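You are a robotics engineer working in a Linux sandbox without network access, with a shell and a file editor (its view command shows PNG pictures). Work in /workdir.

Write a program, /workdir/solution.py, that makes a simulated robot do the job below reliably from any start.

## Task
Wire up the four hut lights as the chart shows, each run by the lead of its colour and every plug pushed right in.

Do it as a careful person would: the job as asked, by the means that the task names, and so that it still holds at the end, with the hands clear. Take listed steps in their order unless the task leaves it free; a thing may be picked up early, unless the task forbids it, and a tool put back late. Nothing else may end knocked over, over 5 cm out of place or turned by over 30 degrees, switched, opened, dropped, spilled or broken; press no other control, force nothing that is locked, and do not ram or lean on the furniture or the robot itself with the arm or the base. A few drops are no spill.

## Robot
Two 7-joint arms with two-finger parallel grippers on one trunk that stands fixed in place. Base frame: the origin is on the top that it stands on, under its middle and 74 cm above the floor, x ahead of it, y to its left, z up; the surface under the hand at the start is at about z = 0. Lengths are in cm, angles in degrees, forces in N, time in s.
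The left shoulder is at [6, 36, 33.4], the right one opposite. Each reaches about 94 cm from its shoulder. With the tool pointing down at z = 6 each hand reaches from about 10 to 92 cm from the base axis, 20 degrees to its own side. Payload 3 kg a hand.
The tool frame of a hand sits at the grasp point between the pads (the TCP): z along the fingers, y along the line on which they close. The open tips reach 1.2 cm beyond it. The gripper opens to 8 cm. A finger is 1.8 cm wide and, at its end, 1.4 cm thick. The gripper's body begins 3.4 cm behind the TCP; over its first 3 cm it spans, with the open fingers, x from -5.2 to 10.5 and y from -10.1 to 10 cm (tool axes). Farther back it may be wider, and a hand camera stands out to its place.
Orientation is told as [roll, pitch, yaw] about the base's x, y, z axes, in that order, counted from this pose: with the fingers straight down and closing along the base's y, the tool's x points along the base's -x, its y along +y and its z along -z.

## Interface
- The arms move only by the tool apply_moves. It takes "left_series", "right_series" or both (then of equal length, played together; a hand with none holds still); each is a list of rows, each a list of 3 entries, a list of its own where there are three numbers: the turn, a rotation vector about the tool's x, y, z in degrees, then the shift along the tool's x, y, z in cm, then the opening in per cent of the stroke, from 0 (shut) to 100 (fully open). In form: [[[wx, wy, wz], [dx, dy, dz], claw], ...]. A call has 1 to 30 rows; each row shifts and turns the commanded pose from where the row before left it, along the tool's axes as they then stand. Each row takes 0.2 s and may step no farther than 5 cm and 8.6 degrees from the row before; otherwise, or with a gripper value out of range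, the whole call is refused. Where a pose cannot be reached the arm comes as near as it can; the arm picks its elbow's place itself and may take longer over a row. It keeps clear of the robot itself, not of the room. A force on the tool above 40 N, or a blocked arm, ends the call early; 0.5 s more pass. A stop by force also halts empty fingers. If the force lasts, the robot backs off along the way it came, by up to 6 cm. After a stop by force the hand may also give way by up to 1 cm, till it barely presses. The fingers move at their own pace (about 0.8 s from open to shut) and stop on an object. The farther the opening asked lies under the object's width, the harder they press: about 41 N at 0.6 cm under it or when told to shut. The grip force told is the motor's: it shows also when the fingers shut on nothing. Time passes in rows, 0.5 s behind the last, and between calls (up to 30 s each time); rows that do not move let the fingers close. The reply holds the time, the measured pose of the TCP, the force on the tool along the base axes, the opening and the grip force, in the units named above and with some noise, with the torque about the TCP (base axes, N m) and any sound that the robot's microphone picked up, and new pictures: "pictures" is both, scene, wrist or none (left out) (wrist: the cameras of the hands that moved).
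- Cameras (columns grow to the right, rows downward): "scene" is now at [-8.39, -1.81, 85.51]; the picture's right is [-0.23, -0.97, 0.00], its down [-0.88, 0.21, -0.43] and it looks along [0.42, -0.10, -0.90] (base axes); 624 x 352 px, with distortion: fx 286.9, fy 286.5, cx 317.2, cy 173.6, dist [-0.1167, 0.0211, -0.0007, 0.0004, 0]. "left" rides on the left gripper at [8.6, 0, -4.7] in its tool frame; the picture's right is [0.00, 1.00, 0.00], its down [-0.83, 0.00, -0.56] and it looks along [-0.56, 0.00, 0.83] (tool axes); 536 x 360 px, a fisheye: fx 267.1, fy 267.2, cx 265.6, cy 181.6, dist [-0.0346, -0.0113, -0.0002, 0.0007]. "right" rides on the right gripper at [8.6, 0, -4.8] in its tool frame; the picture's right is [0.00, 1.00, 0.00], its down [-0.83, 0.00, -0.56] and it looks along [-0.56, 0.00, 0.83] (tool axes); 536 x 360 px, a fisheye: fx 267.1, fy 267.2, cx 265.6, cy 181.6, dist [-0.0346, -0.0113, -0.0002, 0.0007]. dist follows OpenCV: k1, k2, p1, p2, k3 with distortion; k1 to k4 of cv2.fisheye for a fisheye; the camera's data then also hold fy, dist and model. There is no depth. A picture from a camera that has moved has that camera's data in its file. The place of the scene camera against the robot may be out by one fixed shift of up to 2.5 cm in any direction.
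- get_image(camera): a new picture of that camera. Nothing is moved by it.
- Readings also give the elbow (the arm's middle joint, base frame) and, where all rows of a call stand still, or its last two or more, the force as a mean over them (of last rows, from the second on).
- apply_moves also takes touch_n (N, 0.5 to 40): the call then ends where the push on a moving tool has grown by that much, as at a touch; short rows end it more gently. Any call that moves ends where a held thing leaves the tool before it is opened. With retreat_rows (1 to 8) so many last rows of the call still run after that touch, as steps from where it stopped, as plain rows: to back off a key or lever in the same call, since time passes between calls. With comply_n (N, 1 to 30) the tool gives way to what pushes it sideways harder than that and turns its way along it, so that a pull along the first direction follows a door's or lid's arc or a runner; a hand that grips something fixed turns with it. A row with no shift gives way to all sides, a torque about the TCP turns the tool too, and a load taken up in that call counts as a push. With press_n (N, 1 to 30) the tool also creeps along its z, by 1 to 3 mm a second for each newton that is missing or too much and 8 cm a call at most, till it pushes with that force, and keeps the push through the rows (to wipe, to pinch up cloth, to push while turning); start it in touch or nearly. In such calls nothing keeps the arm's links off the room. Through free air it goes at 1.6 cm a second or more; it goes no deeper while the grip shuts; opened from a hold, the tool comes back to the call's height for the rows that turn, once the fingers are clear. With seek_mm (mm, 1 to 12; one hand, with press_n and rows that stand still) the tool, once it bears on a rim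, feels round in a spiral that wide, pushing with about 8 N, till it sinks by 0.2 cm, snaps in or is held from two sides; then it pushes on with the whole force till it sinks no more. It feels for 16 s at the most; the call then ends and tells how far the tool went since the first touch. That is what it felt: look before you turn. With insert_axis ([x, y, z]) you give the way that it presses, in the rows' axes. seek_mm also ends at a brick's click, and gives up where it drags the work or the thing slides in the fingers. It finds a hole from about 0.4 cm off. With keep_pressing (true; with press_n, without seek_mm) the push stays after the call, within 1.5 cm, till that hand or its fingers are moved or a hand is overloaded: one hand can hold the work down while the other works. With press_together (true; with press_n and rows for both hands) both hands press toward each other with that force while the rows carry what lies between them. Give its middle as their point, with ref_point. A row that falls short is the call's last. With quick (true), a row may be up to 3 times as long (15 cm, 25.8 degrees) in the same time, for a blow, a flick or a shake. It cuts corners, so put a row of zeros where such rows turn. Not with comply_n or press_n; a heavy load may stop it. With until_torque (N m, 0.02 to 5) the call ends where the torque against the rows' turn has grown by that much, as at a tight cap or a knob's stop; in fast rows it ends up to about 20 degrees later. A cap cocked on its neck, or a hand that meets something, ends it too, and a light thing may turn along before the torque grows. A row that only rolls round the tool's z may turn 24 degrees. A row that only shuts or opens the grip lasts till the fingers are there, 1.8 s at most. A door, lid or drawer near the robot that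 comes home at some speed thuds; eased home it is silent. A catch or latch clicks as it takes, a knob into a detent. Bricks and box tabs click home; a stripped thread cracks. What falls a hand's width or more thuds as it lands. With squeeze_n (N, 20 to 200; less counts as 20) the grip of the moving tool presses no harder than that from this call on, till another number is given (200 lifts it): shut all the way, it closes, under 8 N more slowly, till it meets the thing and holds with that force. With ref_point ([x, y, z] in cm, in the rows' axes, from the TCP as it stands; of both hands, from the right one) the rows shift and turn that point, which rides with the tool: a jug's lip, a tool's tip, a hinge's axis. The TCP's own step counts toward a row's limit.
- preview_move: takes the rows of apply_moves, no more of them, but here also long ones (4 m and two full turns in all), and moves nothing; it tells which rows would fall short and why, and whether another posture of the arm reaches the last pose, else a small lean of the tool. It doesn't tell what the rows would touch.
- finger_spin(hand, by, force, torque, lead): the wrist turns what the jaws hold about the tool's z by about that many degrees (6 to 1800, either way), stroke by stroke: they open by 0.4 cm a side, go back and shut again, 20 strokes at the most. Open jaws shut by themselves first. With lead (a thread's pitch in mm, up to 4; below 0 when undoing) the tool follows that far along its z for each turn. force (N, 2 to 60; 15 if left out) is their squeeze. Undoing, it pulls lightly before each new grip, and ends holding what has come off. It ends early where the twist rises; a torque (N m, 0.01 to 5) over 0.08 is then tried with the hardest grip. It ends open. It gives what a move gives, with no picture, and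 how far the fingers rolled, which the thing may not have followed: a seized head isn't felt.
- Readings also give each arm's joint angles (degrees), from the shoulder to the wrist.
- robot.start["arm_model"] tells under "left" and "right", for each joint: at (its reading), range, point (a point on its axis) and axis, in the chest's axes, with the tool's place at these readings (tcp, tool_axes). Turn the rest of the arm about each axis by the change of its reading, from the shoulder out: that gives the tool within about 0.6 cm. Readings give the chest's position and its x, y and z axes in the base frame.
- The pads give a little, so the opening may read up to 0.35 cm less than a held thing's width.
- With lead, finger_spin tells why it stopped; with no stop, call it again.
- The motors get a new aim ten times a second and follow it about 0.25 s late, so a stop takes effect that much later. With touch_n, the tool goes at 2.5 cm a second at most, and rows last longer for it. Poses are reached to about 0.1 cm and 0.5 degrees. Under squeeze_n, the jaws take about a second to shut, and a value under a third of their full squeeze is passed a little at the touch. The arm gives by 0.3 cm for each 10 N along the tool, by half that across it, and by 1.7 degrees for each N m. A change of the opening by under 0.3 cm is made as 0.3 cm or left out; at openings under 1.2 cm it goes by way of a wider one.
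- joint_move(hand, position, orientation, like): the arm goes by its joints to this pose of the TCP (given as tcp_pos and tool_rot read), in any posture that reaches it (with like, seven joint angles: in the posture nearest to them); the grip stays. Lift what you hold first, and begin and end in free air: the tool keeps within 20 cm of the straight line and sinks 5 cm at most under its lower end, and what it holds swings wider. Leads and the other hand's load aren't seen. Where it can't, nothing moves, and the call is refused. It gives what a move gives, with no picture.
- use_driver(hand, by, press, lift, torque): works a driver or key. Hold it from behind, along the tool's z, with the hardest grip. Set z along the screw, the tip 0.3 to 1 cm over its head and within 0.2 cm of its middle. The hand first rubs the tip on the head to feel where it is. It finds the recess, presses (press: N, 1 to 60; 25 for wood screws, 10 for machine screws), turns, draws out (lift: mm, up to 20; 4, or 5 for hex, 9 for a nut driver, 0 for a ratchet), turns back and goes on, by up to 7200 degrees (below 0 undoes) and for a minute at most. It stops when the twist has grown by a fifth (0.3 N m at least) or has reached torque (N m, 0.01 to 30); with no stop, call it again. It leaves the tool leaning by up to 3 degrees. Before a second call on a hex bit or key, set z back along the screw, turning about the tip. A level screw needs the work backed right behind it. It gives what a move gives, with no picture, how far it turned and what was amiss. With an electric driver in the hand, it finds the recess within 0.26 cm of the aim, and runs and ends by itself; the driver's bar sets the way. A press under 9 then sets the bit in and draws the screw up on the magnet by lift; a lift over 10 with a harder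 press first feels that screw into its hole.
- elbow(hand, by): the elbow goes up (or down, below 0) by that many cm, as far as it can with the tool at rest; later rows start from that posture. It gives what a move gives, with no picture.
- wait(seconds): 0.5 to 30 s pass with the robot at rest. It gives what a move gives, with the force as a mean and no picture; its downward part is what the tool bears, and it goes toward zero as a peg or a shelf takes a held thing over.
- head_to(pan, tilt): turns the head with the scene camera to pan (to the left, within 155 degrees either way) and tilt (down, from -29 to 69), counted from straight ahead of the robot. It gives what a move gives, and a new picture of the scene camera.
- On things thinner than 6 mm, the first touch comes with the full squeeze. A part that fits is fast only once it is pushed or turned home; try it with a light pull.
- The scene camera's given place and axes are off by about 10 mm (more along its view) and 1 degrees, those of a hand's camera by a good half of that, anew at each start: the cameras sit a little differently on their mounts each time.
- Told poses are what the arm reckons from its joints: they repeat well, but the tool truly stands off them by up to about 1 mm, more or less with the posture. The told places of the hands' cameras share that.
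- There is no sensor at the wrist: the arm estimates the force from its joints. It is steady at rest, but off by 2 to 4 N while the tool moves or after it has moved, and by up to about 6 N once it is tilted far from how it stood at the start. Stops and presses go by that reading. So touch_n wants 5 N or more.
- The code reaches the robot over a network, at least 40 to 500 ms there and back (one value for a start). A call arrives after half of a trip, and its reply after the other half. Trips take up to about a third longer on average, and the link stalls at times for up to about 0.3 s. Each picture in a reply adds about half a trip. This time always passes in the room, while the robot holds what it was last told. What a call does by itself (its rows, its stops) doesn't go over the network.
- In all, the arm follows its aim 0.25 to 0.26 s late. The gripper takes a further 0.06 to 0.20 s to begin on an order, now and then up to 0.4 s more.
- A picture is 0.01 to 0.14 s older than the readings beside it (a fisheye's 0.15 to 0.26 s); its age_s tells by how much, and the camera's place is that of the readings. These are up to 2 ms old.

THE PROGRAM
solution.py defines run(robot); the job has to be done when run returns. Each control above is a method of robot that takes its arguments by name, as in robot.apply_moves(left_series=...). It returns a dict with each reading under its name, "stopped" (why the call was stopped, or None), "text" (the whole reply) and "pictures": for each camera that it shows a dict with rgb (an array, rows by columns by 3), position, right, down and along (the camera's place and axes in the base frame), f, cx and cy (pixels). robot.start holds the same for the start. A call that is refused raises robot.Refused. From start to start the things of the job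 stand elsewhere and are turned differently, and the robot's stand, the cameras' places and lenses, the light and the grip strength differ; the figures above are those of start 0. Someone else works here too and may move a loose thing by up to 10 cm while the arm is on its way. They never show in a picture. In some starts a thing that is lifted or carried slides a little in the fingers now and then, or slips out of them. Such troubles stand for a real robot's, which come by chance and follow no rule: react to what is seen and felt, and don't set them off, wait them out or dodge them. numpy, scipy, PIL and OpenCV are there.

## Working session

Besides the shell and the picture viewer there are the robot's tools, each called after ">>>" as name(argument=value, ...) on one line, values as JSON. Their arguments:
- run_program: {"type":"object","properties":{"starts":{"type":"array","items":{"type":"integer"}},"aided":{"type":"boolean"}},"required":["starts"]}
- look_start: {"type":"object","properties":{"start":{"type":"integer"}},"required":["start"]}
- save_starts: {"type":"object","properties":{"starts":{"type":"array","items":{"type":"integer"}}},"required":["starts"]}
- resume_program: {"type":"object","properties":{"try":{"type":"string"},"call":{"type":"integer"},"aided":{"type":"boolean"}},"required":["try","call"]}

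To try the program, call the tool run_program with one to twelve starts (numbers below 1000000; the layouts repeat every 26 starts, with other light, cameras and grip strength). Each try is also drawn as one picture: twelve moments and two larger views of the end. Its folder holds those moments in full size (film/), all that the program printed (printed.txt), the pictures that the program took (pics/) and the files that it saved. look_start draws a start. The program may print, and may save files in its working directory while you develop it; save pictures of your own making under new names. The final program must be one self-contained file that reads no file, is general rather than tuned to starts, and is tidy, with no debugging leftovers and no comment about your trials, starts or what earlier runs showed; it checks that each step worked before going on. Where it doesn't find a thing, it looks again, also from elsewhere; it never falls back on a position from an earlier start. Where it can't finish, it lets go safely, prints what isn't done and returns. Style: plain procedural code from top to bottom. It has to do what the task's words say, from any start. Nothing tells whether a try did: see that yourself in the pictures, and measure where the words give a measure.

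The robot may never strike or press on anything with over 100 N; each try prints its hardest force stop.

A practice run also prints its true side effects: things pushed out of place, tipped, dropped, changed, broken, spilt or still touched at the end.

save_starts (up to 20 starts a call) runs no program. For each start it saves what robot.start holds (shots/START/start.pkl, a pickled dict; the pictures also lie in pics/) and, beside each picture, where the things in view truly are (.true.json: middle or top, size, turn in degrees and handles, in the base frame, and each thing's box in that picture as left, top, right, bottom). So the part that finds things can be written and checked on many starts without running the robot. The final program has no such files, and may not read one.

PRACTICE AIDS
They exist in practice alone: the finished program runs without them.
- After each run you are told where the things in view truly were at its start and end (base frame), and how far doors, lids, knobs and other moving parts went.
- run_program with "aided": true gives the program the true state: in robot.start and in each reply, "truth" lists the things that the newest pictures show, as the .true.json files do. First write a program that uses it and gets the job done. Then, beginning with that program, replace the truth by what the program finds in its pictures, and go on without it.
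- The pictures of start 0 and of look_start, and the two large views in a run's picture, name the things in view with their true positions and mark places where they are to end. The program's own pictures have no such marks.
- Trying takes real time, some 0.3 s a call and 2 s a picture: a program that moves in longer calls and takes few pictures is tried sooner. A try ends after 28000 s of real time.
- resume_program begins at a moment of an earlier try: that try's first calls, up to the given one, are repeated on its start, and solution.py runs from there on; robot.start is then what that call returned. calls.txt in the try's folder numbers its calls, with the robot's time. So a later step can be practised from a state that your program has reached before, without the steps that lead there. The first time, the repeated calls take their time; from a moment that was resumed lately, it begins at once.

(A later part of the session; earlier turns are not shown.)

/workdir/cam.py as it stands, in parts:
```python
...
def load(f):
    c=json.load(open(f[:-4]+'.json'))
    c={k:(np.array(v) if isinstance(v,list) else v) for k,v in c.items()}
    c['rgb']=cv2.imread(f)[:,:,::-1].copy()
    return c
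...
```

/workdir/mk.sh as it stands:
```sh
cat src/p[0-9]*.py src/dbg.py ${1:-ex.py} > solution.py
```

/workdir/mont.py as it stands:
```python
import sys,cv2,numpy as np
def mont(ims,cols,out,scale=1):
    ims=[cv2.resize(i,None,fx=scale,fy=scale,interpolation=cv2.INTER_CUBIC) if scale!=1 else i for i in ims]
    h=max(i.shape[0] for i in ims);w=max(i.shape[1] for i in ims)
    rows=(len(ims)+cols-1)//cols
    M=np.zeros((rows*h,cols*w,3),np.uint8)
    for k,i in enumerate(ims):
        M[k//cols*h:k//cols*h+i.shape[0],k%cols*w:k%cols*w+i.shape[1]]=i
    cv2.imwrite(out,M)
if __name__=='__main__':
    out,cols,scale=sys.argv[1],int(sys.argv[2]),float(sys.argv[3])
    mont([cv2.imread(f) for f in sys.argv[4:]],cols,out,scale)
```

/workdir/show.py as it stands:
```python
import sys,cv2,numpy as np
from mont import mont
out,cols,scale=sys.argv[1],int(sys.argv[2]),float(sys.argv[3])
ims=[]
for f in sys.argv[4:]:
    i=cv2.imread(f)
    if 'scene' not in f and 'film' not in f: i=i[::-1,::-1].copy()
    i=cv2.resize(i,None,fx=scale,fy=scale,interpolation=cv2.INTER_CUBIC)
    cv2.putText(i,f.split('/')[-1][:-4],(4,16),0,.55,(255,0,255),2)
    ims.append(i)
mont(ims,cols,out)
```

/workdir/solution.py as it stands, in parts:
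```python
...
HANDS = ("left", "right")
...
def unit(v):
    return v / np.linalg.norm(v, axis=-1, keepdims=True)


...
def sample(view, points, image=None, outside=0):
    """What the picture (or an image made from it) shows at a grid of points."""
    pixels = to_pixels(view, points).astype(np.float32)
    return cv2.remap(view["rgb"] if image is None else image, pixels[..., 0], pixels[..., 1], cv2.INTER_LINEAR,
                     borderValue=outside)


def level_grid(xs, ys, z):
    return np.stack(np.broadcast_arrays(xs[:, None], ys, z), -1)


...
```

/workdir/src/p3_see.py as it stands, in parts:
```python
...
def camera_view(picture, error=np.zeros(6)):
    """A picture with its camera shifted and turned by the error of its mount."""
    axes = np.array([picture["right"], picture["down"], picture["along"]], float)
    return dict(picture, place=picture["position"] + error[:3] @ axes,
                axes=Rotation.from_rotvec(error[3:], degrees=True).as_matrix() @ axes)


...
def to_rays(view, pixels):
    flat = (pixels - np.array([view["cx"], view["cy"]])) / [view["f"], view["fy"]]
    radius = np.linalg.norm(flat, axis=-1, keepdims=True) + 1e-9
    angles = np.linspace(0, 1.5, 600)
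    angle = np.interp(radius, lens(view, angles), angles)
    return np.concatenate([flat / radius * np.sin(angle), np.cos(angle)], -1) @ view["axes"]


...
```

View /workdir/v/a.png

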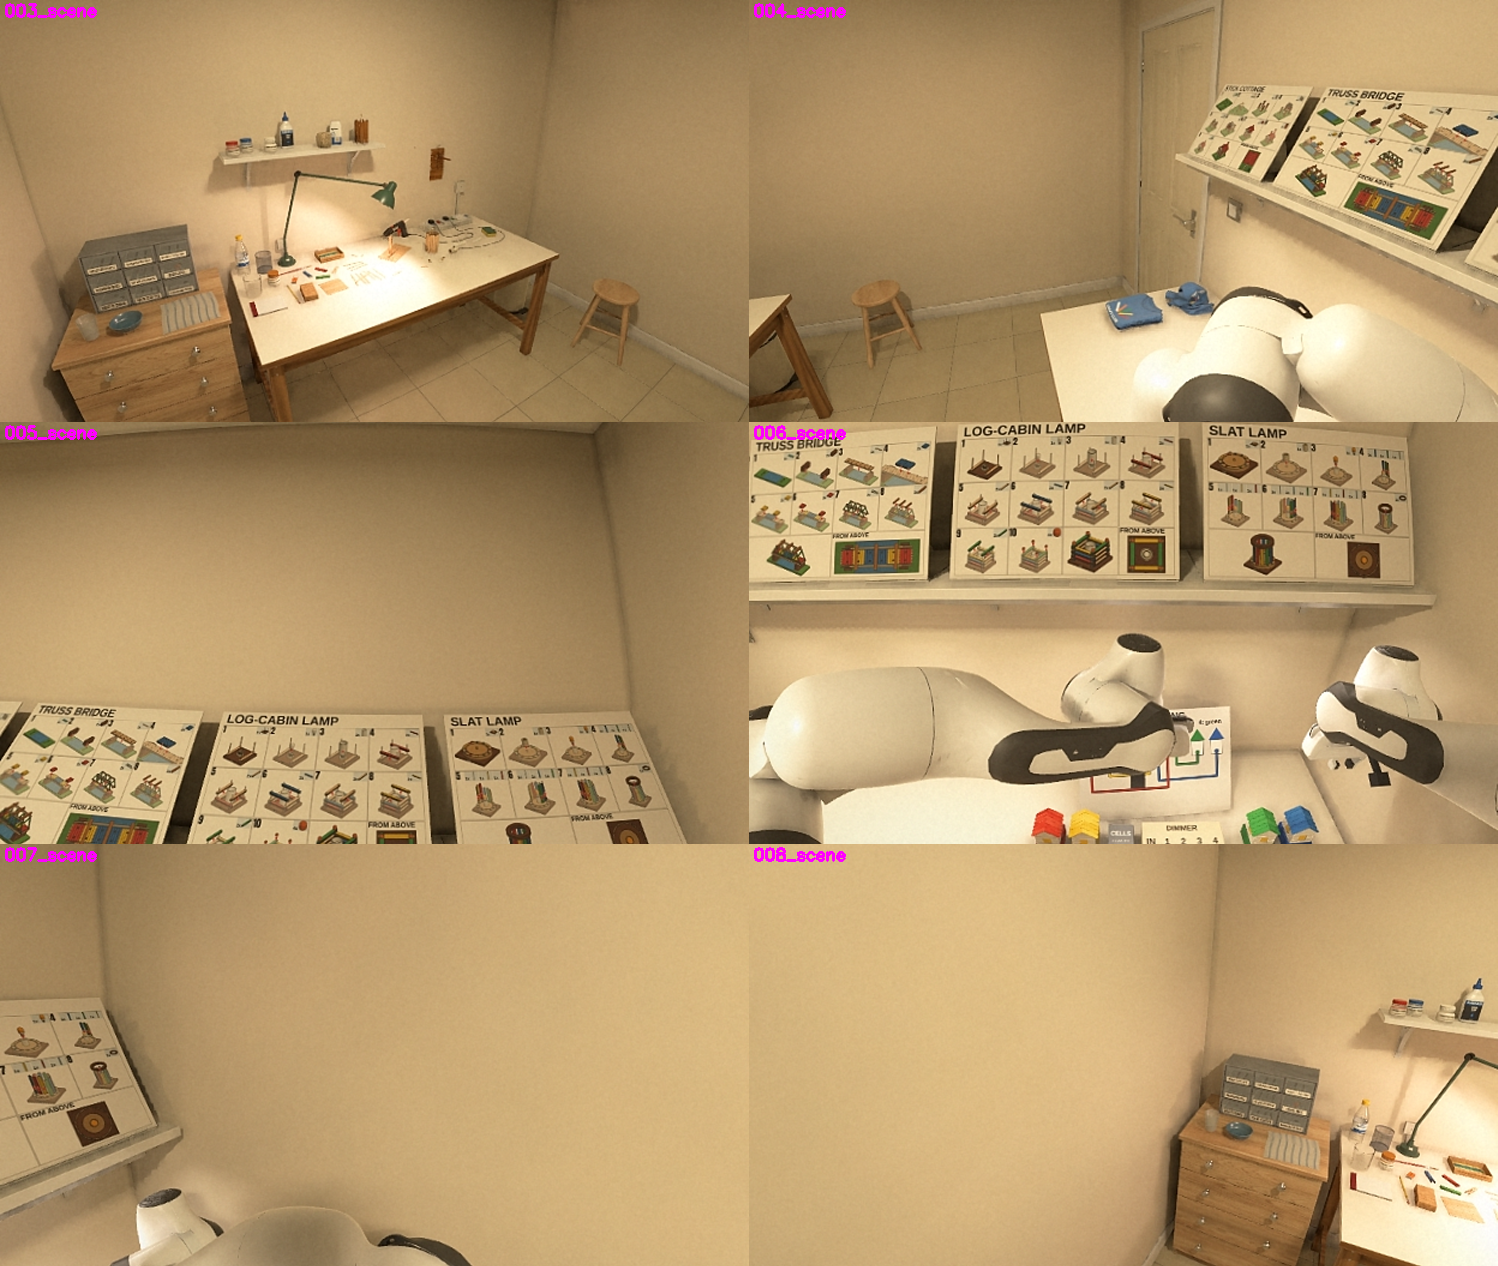

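```bash
cd /workdir && python show.py v/a.png 3 1.0 $(ls runs/012_start15/pics/*left.png | tail -8) $(ls runs/012_start15/pics/*right.png | tail -8| head -4)
```

```text
(no output)
```

View /workdir/v/a.png

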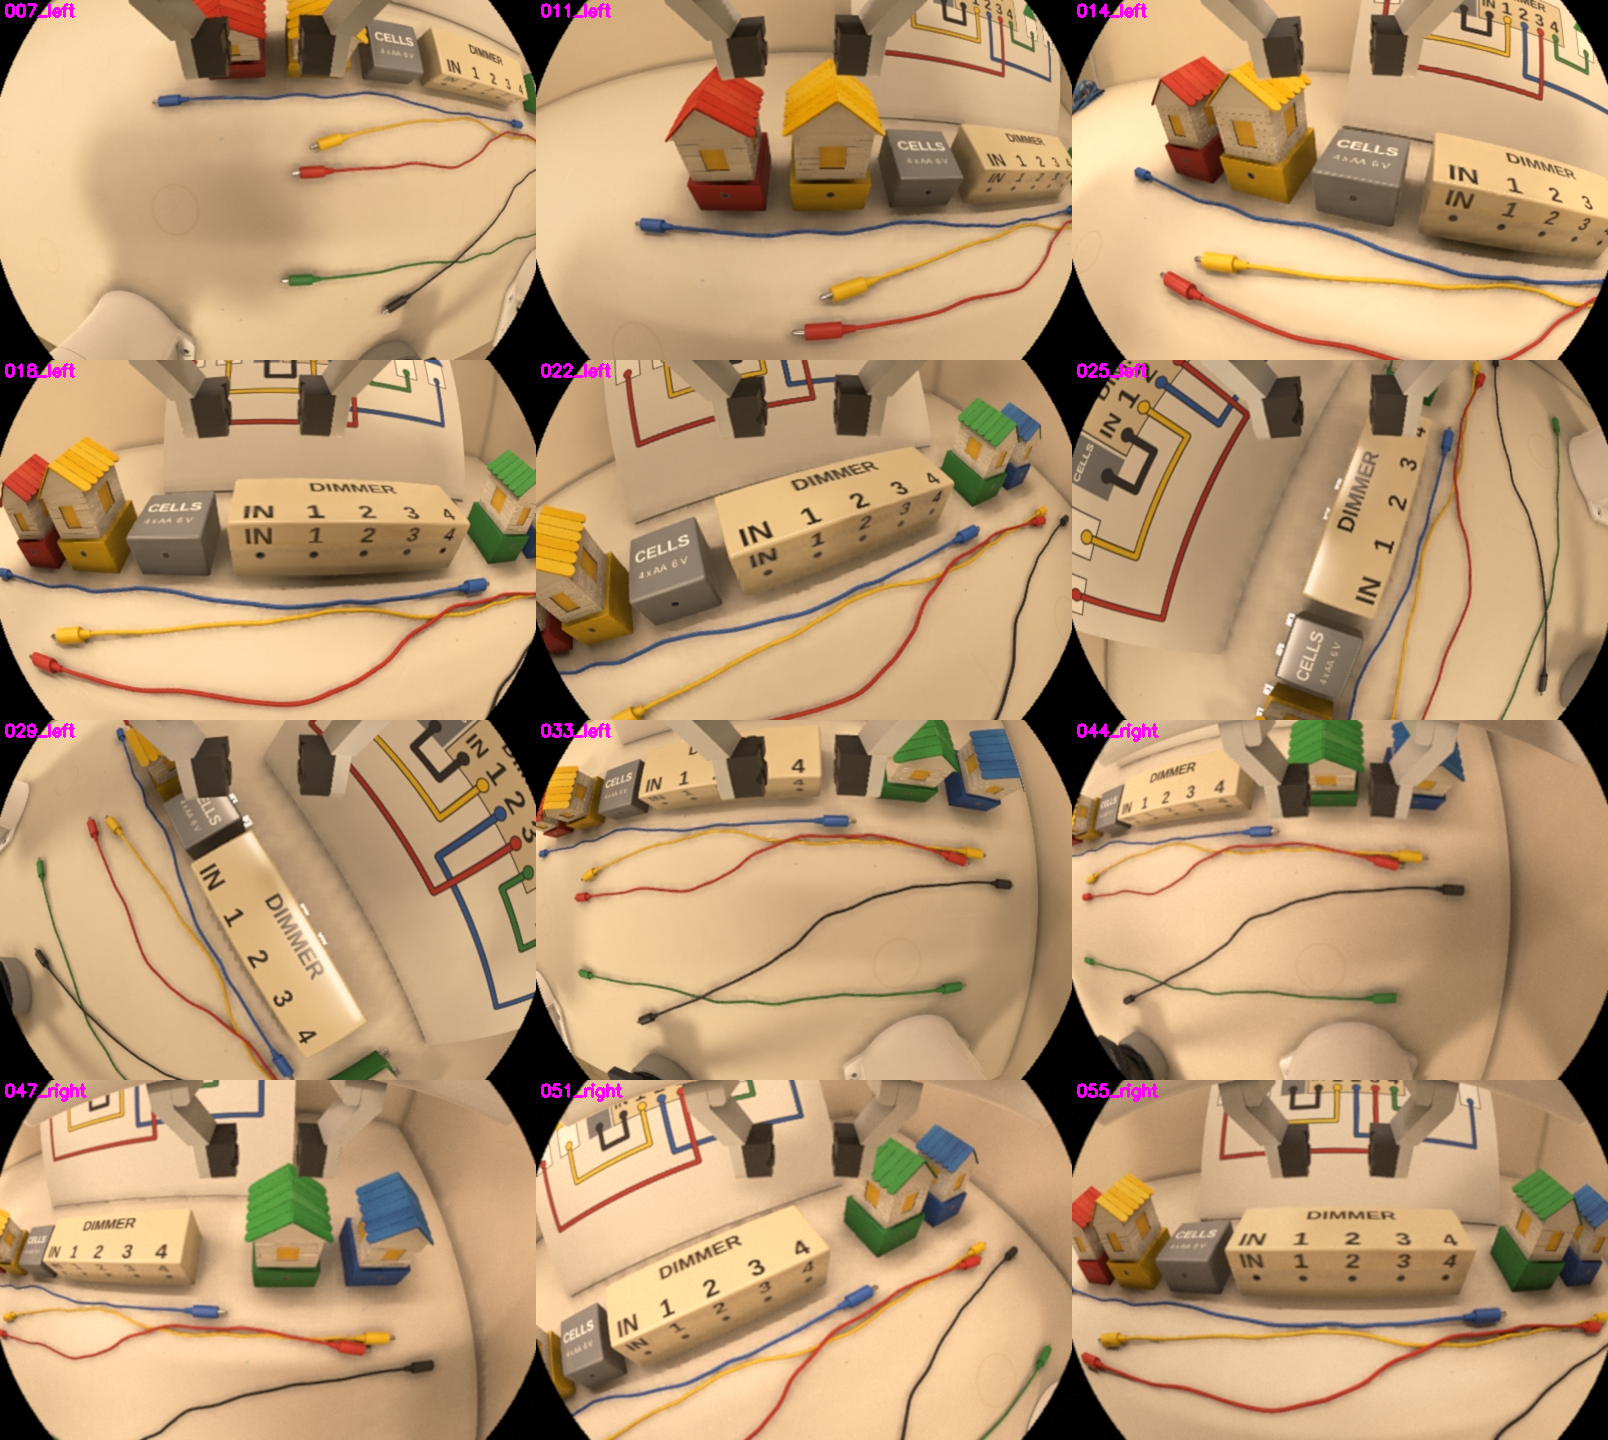

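```bash
cd /workdir && cat >> src/p3_see.py <<'EOF'


def mount_error(views):
    """The shift and turn of a hand's camera that make rays to the same features in several views meet."""
    sift, found = cv2.SIFT_create(1500, contrastThreshold=0.02, enable_precise_upscale=True), []
    for view in views:
        grey = cv2.resize(cv2.cvtColor(view["rgb"], cv2.COLOR_RGB2GRAY), None, fx=2, fy=2, interpolation=cv2.INTER_CUBIC)
        points, looks = sift.detectAndCompute(grey, None)
        pixels = np.array([point.pt for point in points]) / 2 - 0.25
        found.append((to_rays(dict(view, axes=np.eye(3)), pixels), looks))
    pairs = []
    for i in range(len(views)):
        for j in range(i):
            for best, second in cv2.BFMatcher().knnMatch(found[i][1], found[j][1], k=2):
                one, two = found[i][0][best.queryIdx], found[j][0][best.trainIdx]
                if best.distance < 0.72 * second.distance and np.linalg.norm(one - two) > 0.012:
                    pairs.append((i, j, *one, *two))
    pairs = np.array(pairs).reshape(-1, 8)

    def misses(error, pairs):
        cameras = [camera_view(view, error) for view in views]
        places, axes = np.array([c["place"] for c in cameras]), np.array([c["axes"] for c in cameras])
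        i, j = pairs[:, :2].astype(int).T
        one, two = np.einsum("ni,nij->nj", pairs[:, 2:5], axes[i]), np.einsum("ni,nij->nj", pairs[:, 5:], axes[j])
        across = np.cross(one, places[j] - places[i]), np.cross(two, places[j] - places[i])
        pixels = views[0]["f"] * (across[0] * two).sum(1) / np.sqrt((across[0] ** 2 + across[1] ** 2).sum(1) + 1e-9)
        return np.r_[pixels, 0.5 * error]

    error = np.zeros(6)
    for limit, scale in ((14, 3.0), (5, 1.0), (2, 0.4)):
        near = pairs[abs(misses(error, pairs)[:-6]) < limit]
        error = least_squares(misses, error, loss="cauchy", f_scale=scale, args=(near,)).x
    print("DBG mount", error.round(2), len(near), np.median(abs(misses(error, near))).round(2))
    return error if (abs(misses(error, near)) < 0.8).sum() > 80 and abs(error).max() < 3 else None
EOF
sh mk.sh; cat > t2.py <<'EOF'
import sys,glob
exec(open('solution.py').read())
from mont import mont
ims=[]
for d in sys.argv[1:]:
    V=pickle.load(open(d+'/views.pkl','rb'))
    for h in HANDS:
        vs=[v for hh,n,v,r in V if hh==h]
        if not vs: continue
        t=time.time();e=mount_error(vs);print(d,h,'t',time.time()-t)
        for sub in ([0,1,2,3,4],[1,3,4,5,6],[0,2,4,5,7],[0,1,2,3,7]): mount_error([vs[i] for i in sub])
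        pickle.dump(e,open(d+f'/e_{h}.pkl','wb'))
EOF
python t2.py runs/012_start0 runs/012_start15; python -c "
import numpy as np;print(np.load('e0_left.npy'),np.load('e0_right.npy'))"
```

```text
DBG mount [-0.54  0.22 -0.29 -0.13 -0.14 -0.17] 826 0.26
runs/012_start0 left t 1.6443583965301514
DBG mount [-0.4   0.16 -0.21 -0.13 -0.22  0.03] 507 0.2
DBG mount [-0.56  0.15 -0.14 -0.06 -0.18 -0.19] 372 0.25
DBG mount [-0.52  0.15 -0.24 -0.04 -0.05 -0.3 ] 205 0.26
DBG mount [-0.47  0.29 -0.28 -0.24 -0.24 -0.1 ] 285 0.18
DBG mount [ 0.03 -0.03  0.75  0.28 -0.2   0.71] 1053 0.22
runs/012_start0 right t 2.1707732677459717
DBG mount [ 0.07  0.05  0.64  0.29 -0.24  0.8 ] 469 0.17
DBG mount [ 0.06 -0.03  0.82  0.26 -0.14  0.78] 440 0.21
DBG mount [ 0.02 -0.    0.76  0.25 -0.32  0.78] 379 0.16
DBG mount [-0.09  0.03  0.76  0.11 -0.3   0.75] 272 0.18
DBG mount [-0.21 -0.06  0.94 -0.39 -0.66 -0.68] 888 0.22
runs/012_start15 left t 1.7199203968048096
DBG mount [-0.17  0.03  0.93 -0.54 -0.57 -0.72] 472 0.21
DBG mount [-0.21 -0.07  0.91 -0.44 -0.66 -0.75] 424 0.2
DBG mount [-0.22 -0.15  0.96 -0.24 -0.63 -0.64] 185 0.24
DBG mount [-0.22  0.04  0.97 -0.43 -0.77 -0.71] 304 0.17
DBG mount [-0.08  0.04 -0.75  0.2  -0.03  0.26] 1029 0.19
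runs/012_start15 right t 1.4827539920806885
DBG mount [-0.11 -0.04 -0.67  0.23 -0.12  0.18] 560 0.18
DBG mount [-0.07  0.07 -0.79  0.13  0.    0.19] 395 0.17
DBG mount [-0.08  0.07 -0.77  0.18 -0.06  0.32] 344 0.18
DBG mount [-0.1  -0.03 -0.69  0.33 -0.07  0.2 ] 302 0.22
[-0.66981815  0.13304695 -0.19115609  0.16943664 -0.2912576  -0.24631174] [ 0.04115244  0.02640715  0.77605519  0.30098003 -0.21953454  0.74438724]
```

```bash
cd /workdir && cat > t3.py <<'EOF'
import sys,glob
exec(open('solution.py').read())
from mont import mont
def dot_strength(view, places):
    grey = np.log(view["rgb"].astype(np.float32).sum(-1) + 20)
    ring = [sample(view, places + 0.62 * np.array([0, np.cos(a), np.sin(a)]), grey, np.nan) for a in np.arange(8) * np.pi / 4]
    core = np.mean([sample(view, places + 0.13 * np.array([0, np.cos(a), np.sin(a)]), grey, np.nan) for a in np.arange(4) * np.pi / 2],0)
    return np.sort(ring,0)[1]-core
ims=[]
for d in sys.argv[1:]:
    V=pickle.load(open(d+'/views.pkl','rb'))
    for h in HANDS:
        e=pickle.load(open(d+f'/e_{h}.pkl','rb'))
        vs=[camera_view(v,e) for hh,n,v,r in V if hh==h and n in('s1','s2','s3','s4')]
        xs,ys=np.arange(36,43,.05),np.arange(-50,26,.05)
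        G=level_grid(xs,ys,2.6)
        S=np.nanmean([dot_strength(v,G) for v in vs],0); S=np.nan_to_num(S)
        ims.append(cv2.cvtColor(np.clip(S[::-1,::-1]*400,0,255).astype(np.uint8),cv2.COLOR_GRAY2BGR))
        S=cv2.GaussianBlur(S,(0,0),2)
        out=[]
        for y in (19.93,10.91,1.89,-5.61,-9.62,-13.62,-17.63,-21.61,-33.2,-43.2):
            W=S*(abs(ys-y)<1.2)*(abs(xs-39.5)<1)[:,None]
            i,j=np.unravel_index(W.argmax(),W.shape);out.append((xs[i],ys[j],W[i,j]))
        print(np.array(out).T)
        X=np.median(np.array(out)[3:8,0])
        for v in vs[:2]:
            Y,Z=np.meshgrid(ys[::-1],np.arange(5,0,-.05))
            ims.append(sample(v,np.stack([0*Y+X,Y,Z],-1))[:,:,::-1])
cv2.imwrite('v/a.png',np.vstack(ims))
EOF
python t3.py runs/012_start0 runs/012_start15 2>&1 | grep -v Warn
```

```text
[[ 40.05  39.55  39.55  39.55  39.55  39.55  39.6   39.55  36.    36.  ]
 [ 19.6   11.05   2.    -5.55  -9.55 -13.6  -17.6  -21.6  -50.   -50.  ]
 [  0.01   0.49   0.22   0.53   0.51   0.46   0.39   0.34  -0.    -0.  ]]
[[ 36.    39.35  39.45  39.4   39.4   39.4   39.45  39.45  36.    36.  ]
 [-50.    10.85   2.05  -5.5   -9.5  -13.5  -17.45 -21.45 -50.   -50.  ]
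 [ -0.     0.07   0.05   0.32   0.35   0.39   0.38   0.4   -0.    -0.  ]]
[[ 36.    39.5   39.55  39.55  39.55  39.55  39.55  39.55  36.    36.  ]
 [-50.    10.9    1.9   -5.6   -9.6  -13.65 -17.65 -21.65 -50.   -50.  ]
 [ -0.     0.51   0.39   0.64   0.59   0.5    0.38   0.46  -0.    -0.  ]]
[[ 36.    39.6   39.65  39.6   39.6   39.6   39.6   39.6   36.    36.  ]
 [-50.    11.05   2.1   -5.45  -9.45 -13.5  -17.5  -21.5  -50.   -50.  ]
 [ -0.     0.06   0.11   0.4    0.38   0.42   0.4    0.38  -0.    -0.  ]]
```

View /workdir/v/a.png

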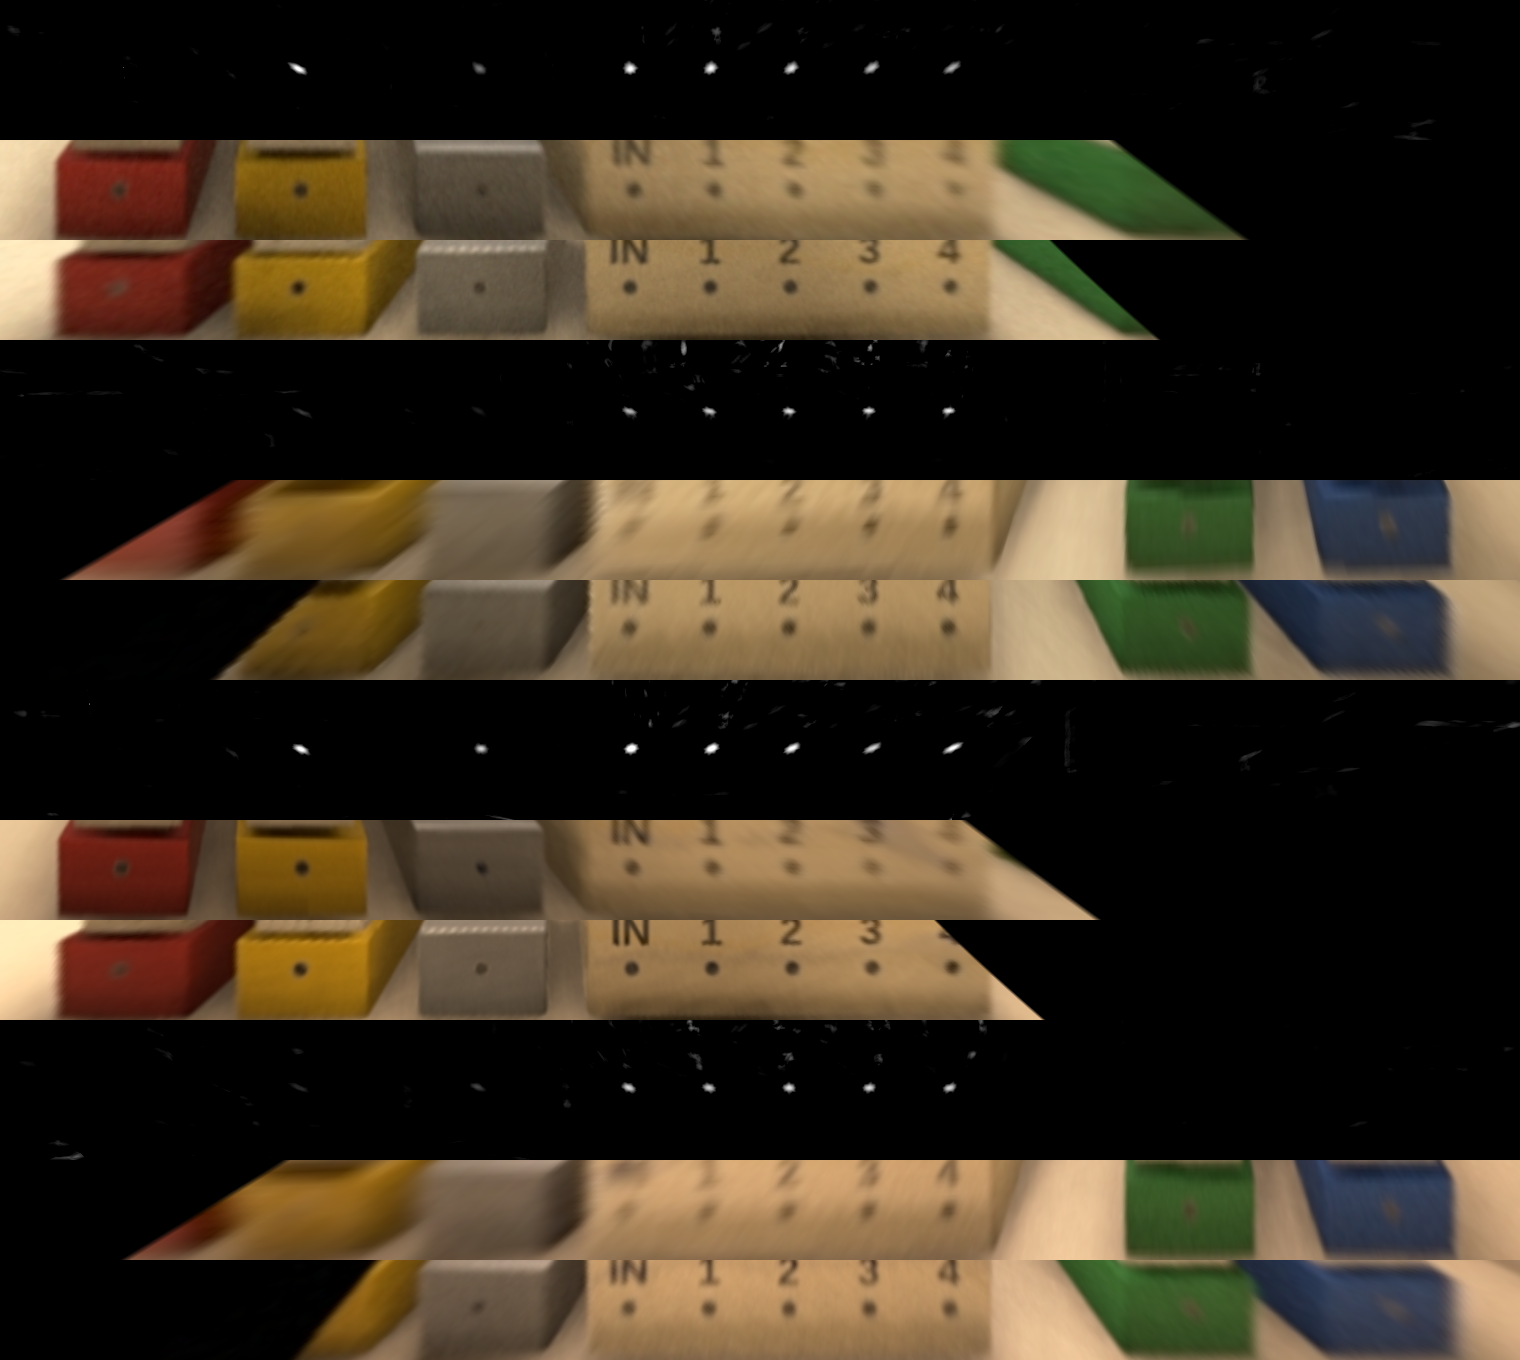

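```bash
cd /workdir && cat > t3.py <<'EOF'
import sys,glob
exec(open('solution.py').read())
def dot_strength(view, places):
    """How much the picture at each place differs from all of a small upright ring around it."""
    tones = np.log(view["rgb"].astype(np.float32) + 12)
    def around(radius, count):
        return np.array([sample(view, places + radius * np.array([0, np.cos(a), np.sin(a)]), tones, (np.nan,) * 3)
                         for a in np.arange(count) * 2 * np.pi / count])
    steps = around(0.65, 8) - around(0.15, 4).mean(0)
    return np.sort((steps * unit(steps.mean(0) + 1e-6)).sum(-1), axis=0)[1]
ims=[]
for d in sys.argv[1:]:
    V=pickle.load(open(d+'/views.pkl','rb'))
    A=[]
    for h in HANDS:
        e=pickle.load(open(d+f'/e_{h}.pkl','rb'))
        vs=[camera_view(v,e) for hh,n,v,r in V if hh==h and n in('s1','s2','s3','s4')]
        xs,ys=np.arange(36,43,.05),np.arange(-50,26,.05)
        G=level_grid(xs,ys,2.6)
        S=np.array([np.nan_to_num(dot_strength(v,G)) for v in vs]); 
        W=np.array([np.maximum(unit(G-v['place'])[...,0],0)**2/((G-v['place'])**2).sum(-1) for v in vs])
        S=(S*W**2).sum(0)/(W**2).sum(0)
        ims.append(cv2.cvtColor(np.clip(S[::-1,::-1]*400,0,255).astype(np.uint8),cv2.COLOR_GRAY2BGR))
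        S=cv2.GaussianBlur(S,(0,0),2)
        out=[]
        for y in (19.93,10.91,1.89,-5.61,-9.62,-13.62,-17.63,-21.61,-33.2,-43.2):
            W=S*(abs(ys-y)<1.2)*(abs(xs-39.5)<1)[:,None]
            i,j=np.unravel_index(W.argmax(),W.shape);out.append((xs[i],ys[j],W[i,j]))
        out=np.array(out);out[:,1]-=out[3:8,1].mean()
        print(out.T)
cv2.imwrite('v/a.png',np.vstack(ims))
EOF
python t3.py runs/012_start0 runs/012_start15 2>&1 | grep -v Warn
cat > t4.py <<'EOF'
import sys,glob
exec(open('solution.py').read())
ims=[]
for d in sys.argv[1:]:
    V=pickle.load(open(d+'/views.pkl','rb'))
    for hh,n,v,r in V:
        if n!='top': continue
        v=camera_view(v,pickle.load(open(d+f'/e_{hh}.pkl','rb')))
        xs,ys=np.arange(44,8,-.08),v['place'][1]+np.arange(30,-30,-.08)
        ims.append(sample(v,level_grid(xs,ys,.4))[:,:,::-1])
from mont import mont
mont(ims,2,'v/b.png')
EOF
python t4.py runs/012_start0 runs/012_start15
```

```text
[[ 39.5   39.5   39.55  39.6   39.6   39.6   39.6   39.6   39.65  39.8 ]
 [ 33.58  24.58  15.58   8.08   4.03  -0.02  -4.02  -8.07 -20.22 -30.67]
 [  0.28   0.7    0.39   1.     0.98   0.91   0.83   0.74   0.13   0.09]]
[[ 39.25  39.35  39.4   39.4   39.4   39.4   39.4   39.45  39.45  39.4 ]
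 [ 33.05  24.35  15.45   8.     4.     0.    -4.    -8.   -20.   -29.85]
 [  0.24   0.55   0.35   1.1    1.18   1.18   1.12   1.11   0.24   0.12]]
[[ 39.55  39.5   39.55  39.55  39.55  39.55  39.55  39.55  39.5   39.65]
 [ 33.56  24.51  15.51   8.01   4.01   0.01  -3.99  -8.04 -19.89 -30.49]
 [  0.3    0.82   0.52   1.23   1.19   1.04   0.84   1.19   0.1    0.01]]
[[ 39.7   39.6   39.6   39.6   39.6   39.6   39.6   39.6   39.6   39.55]
 [ 33.83  24.53  15.53   8.03   4.03  -0.02  -4.02  -8.02 -20.12 -30.12]
 [  0.1    0.3    0.3    1.11   0.94   1.     0.91   0.87   0.14   0.12]]
```

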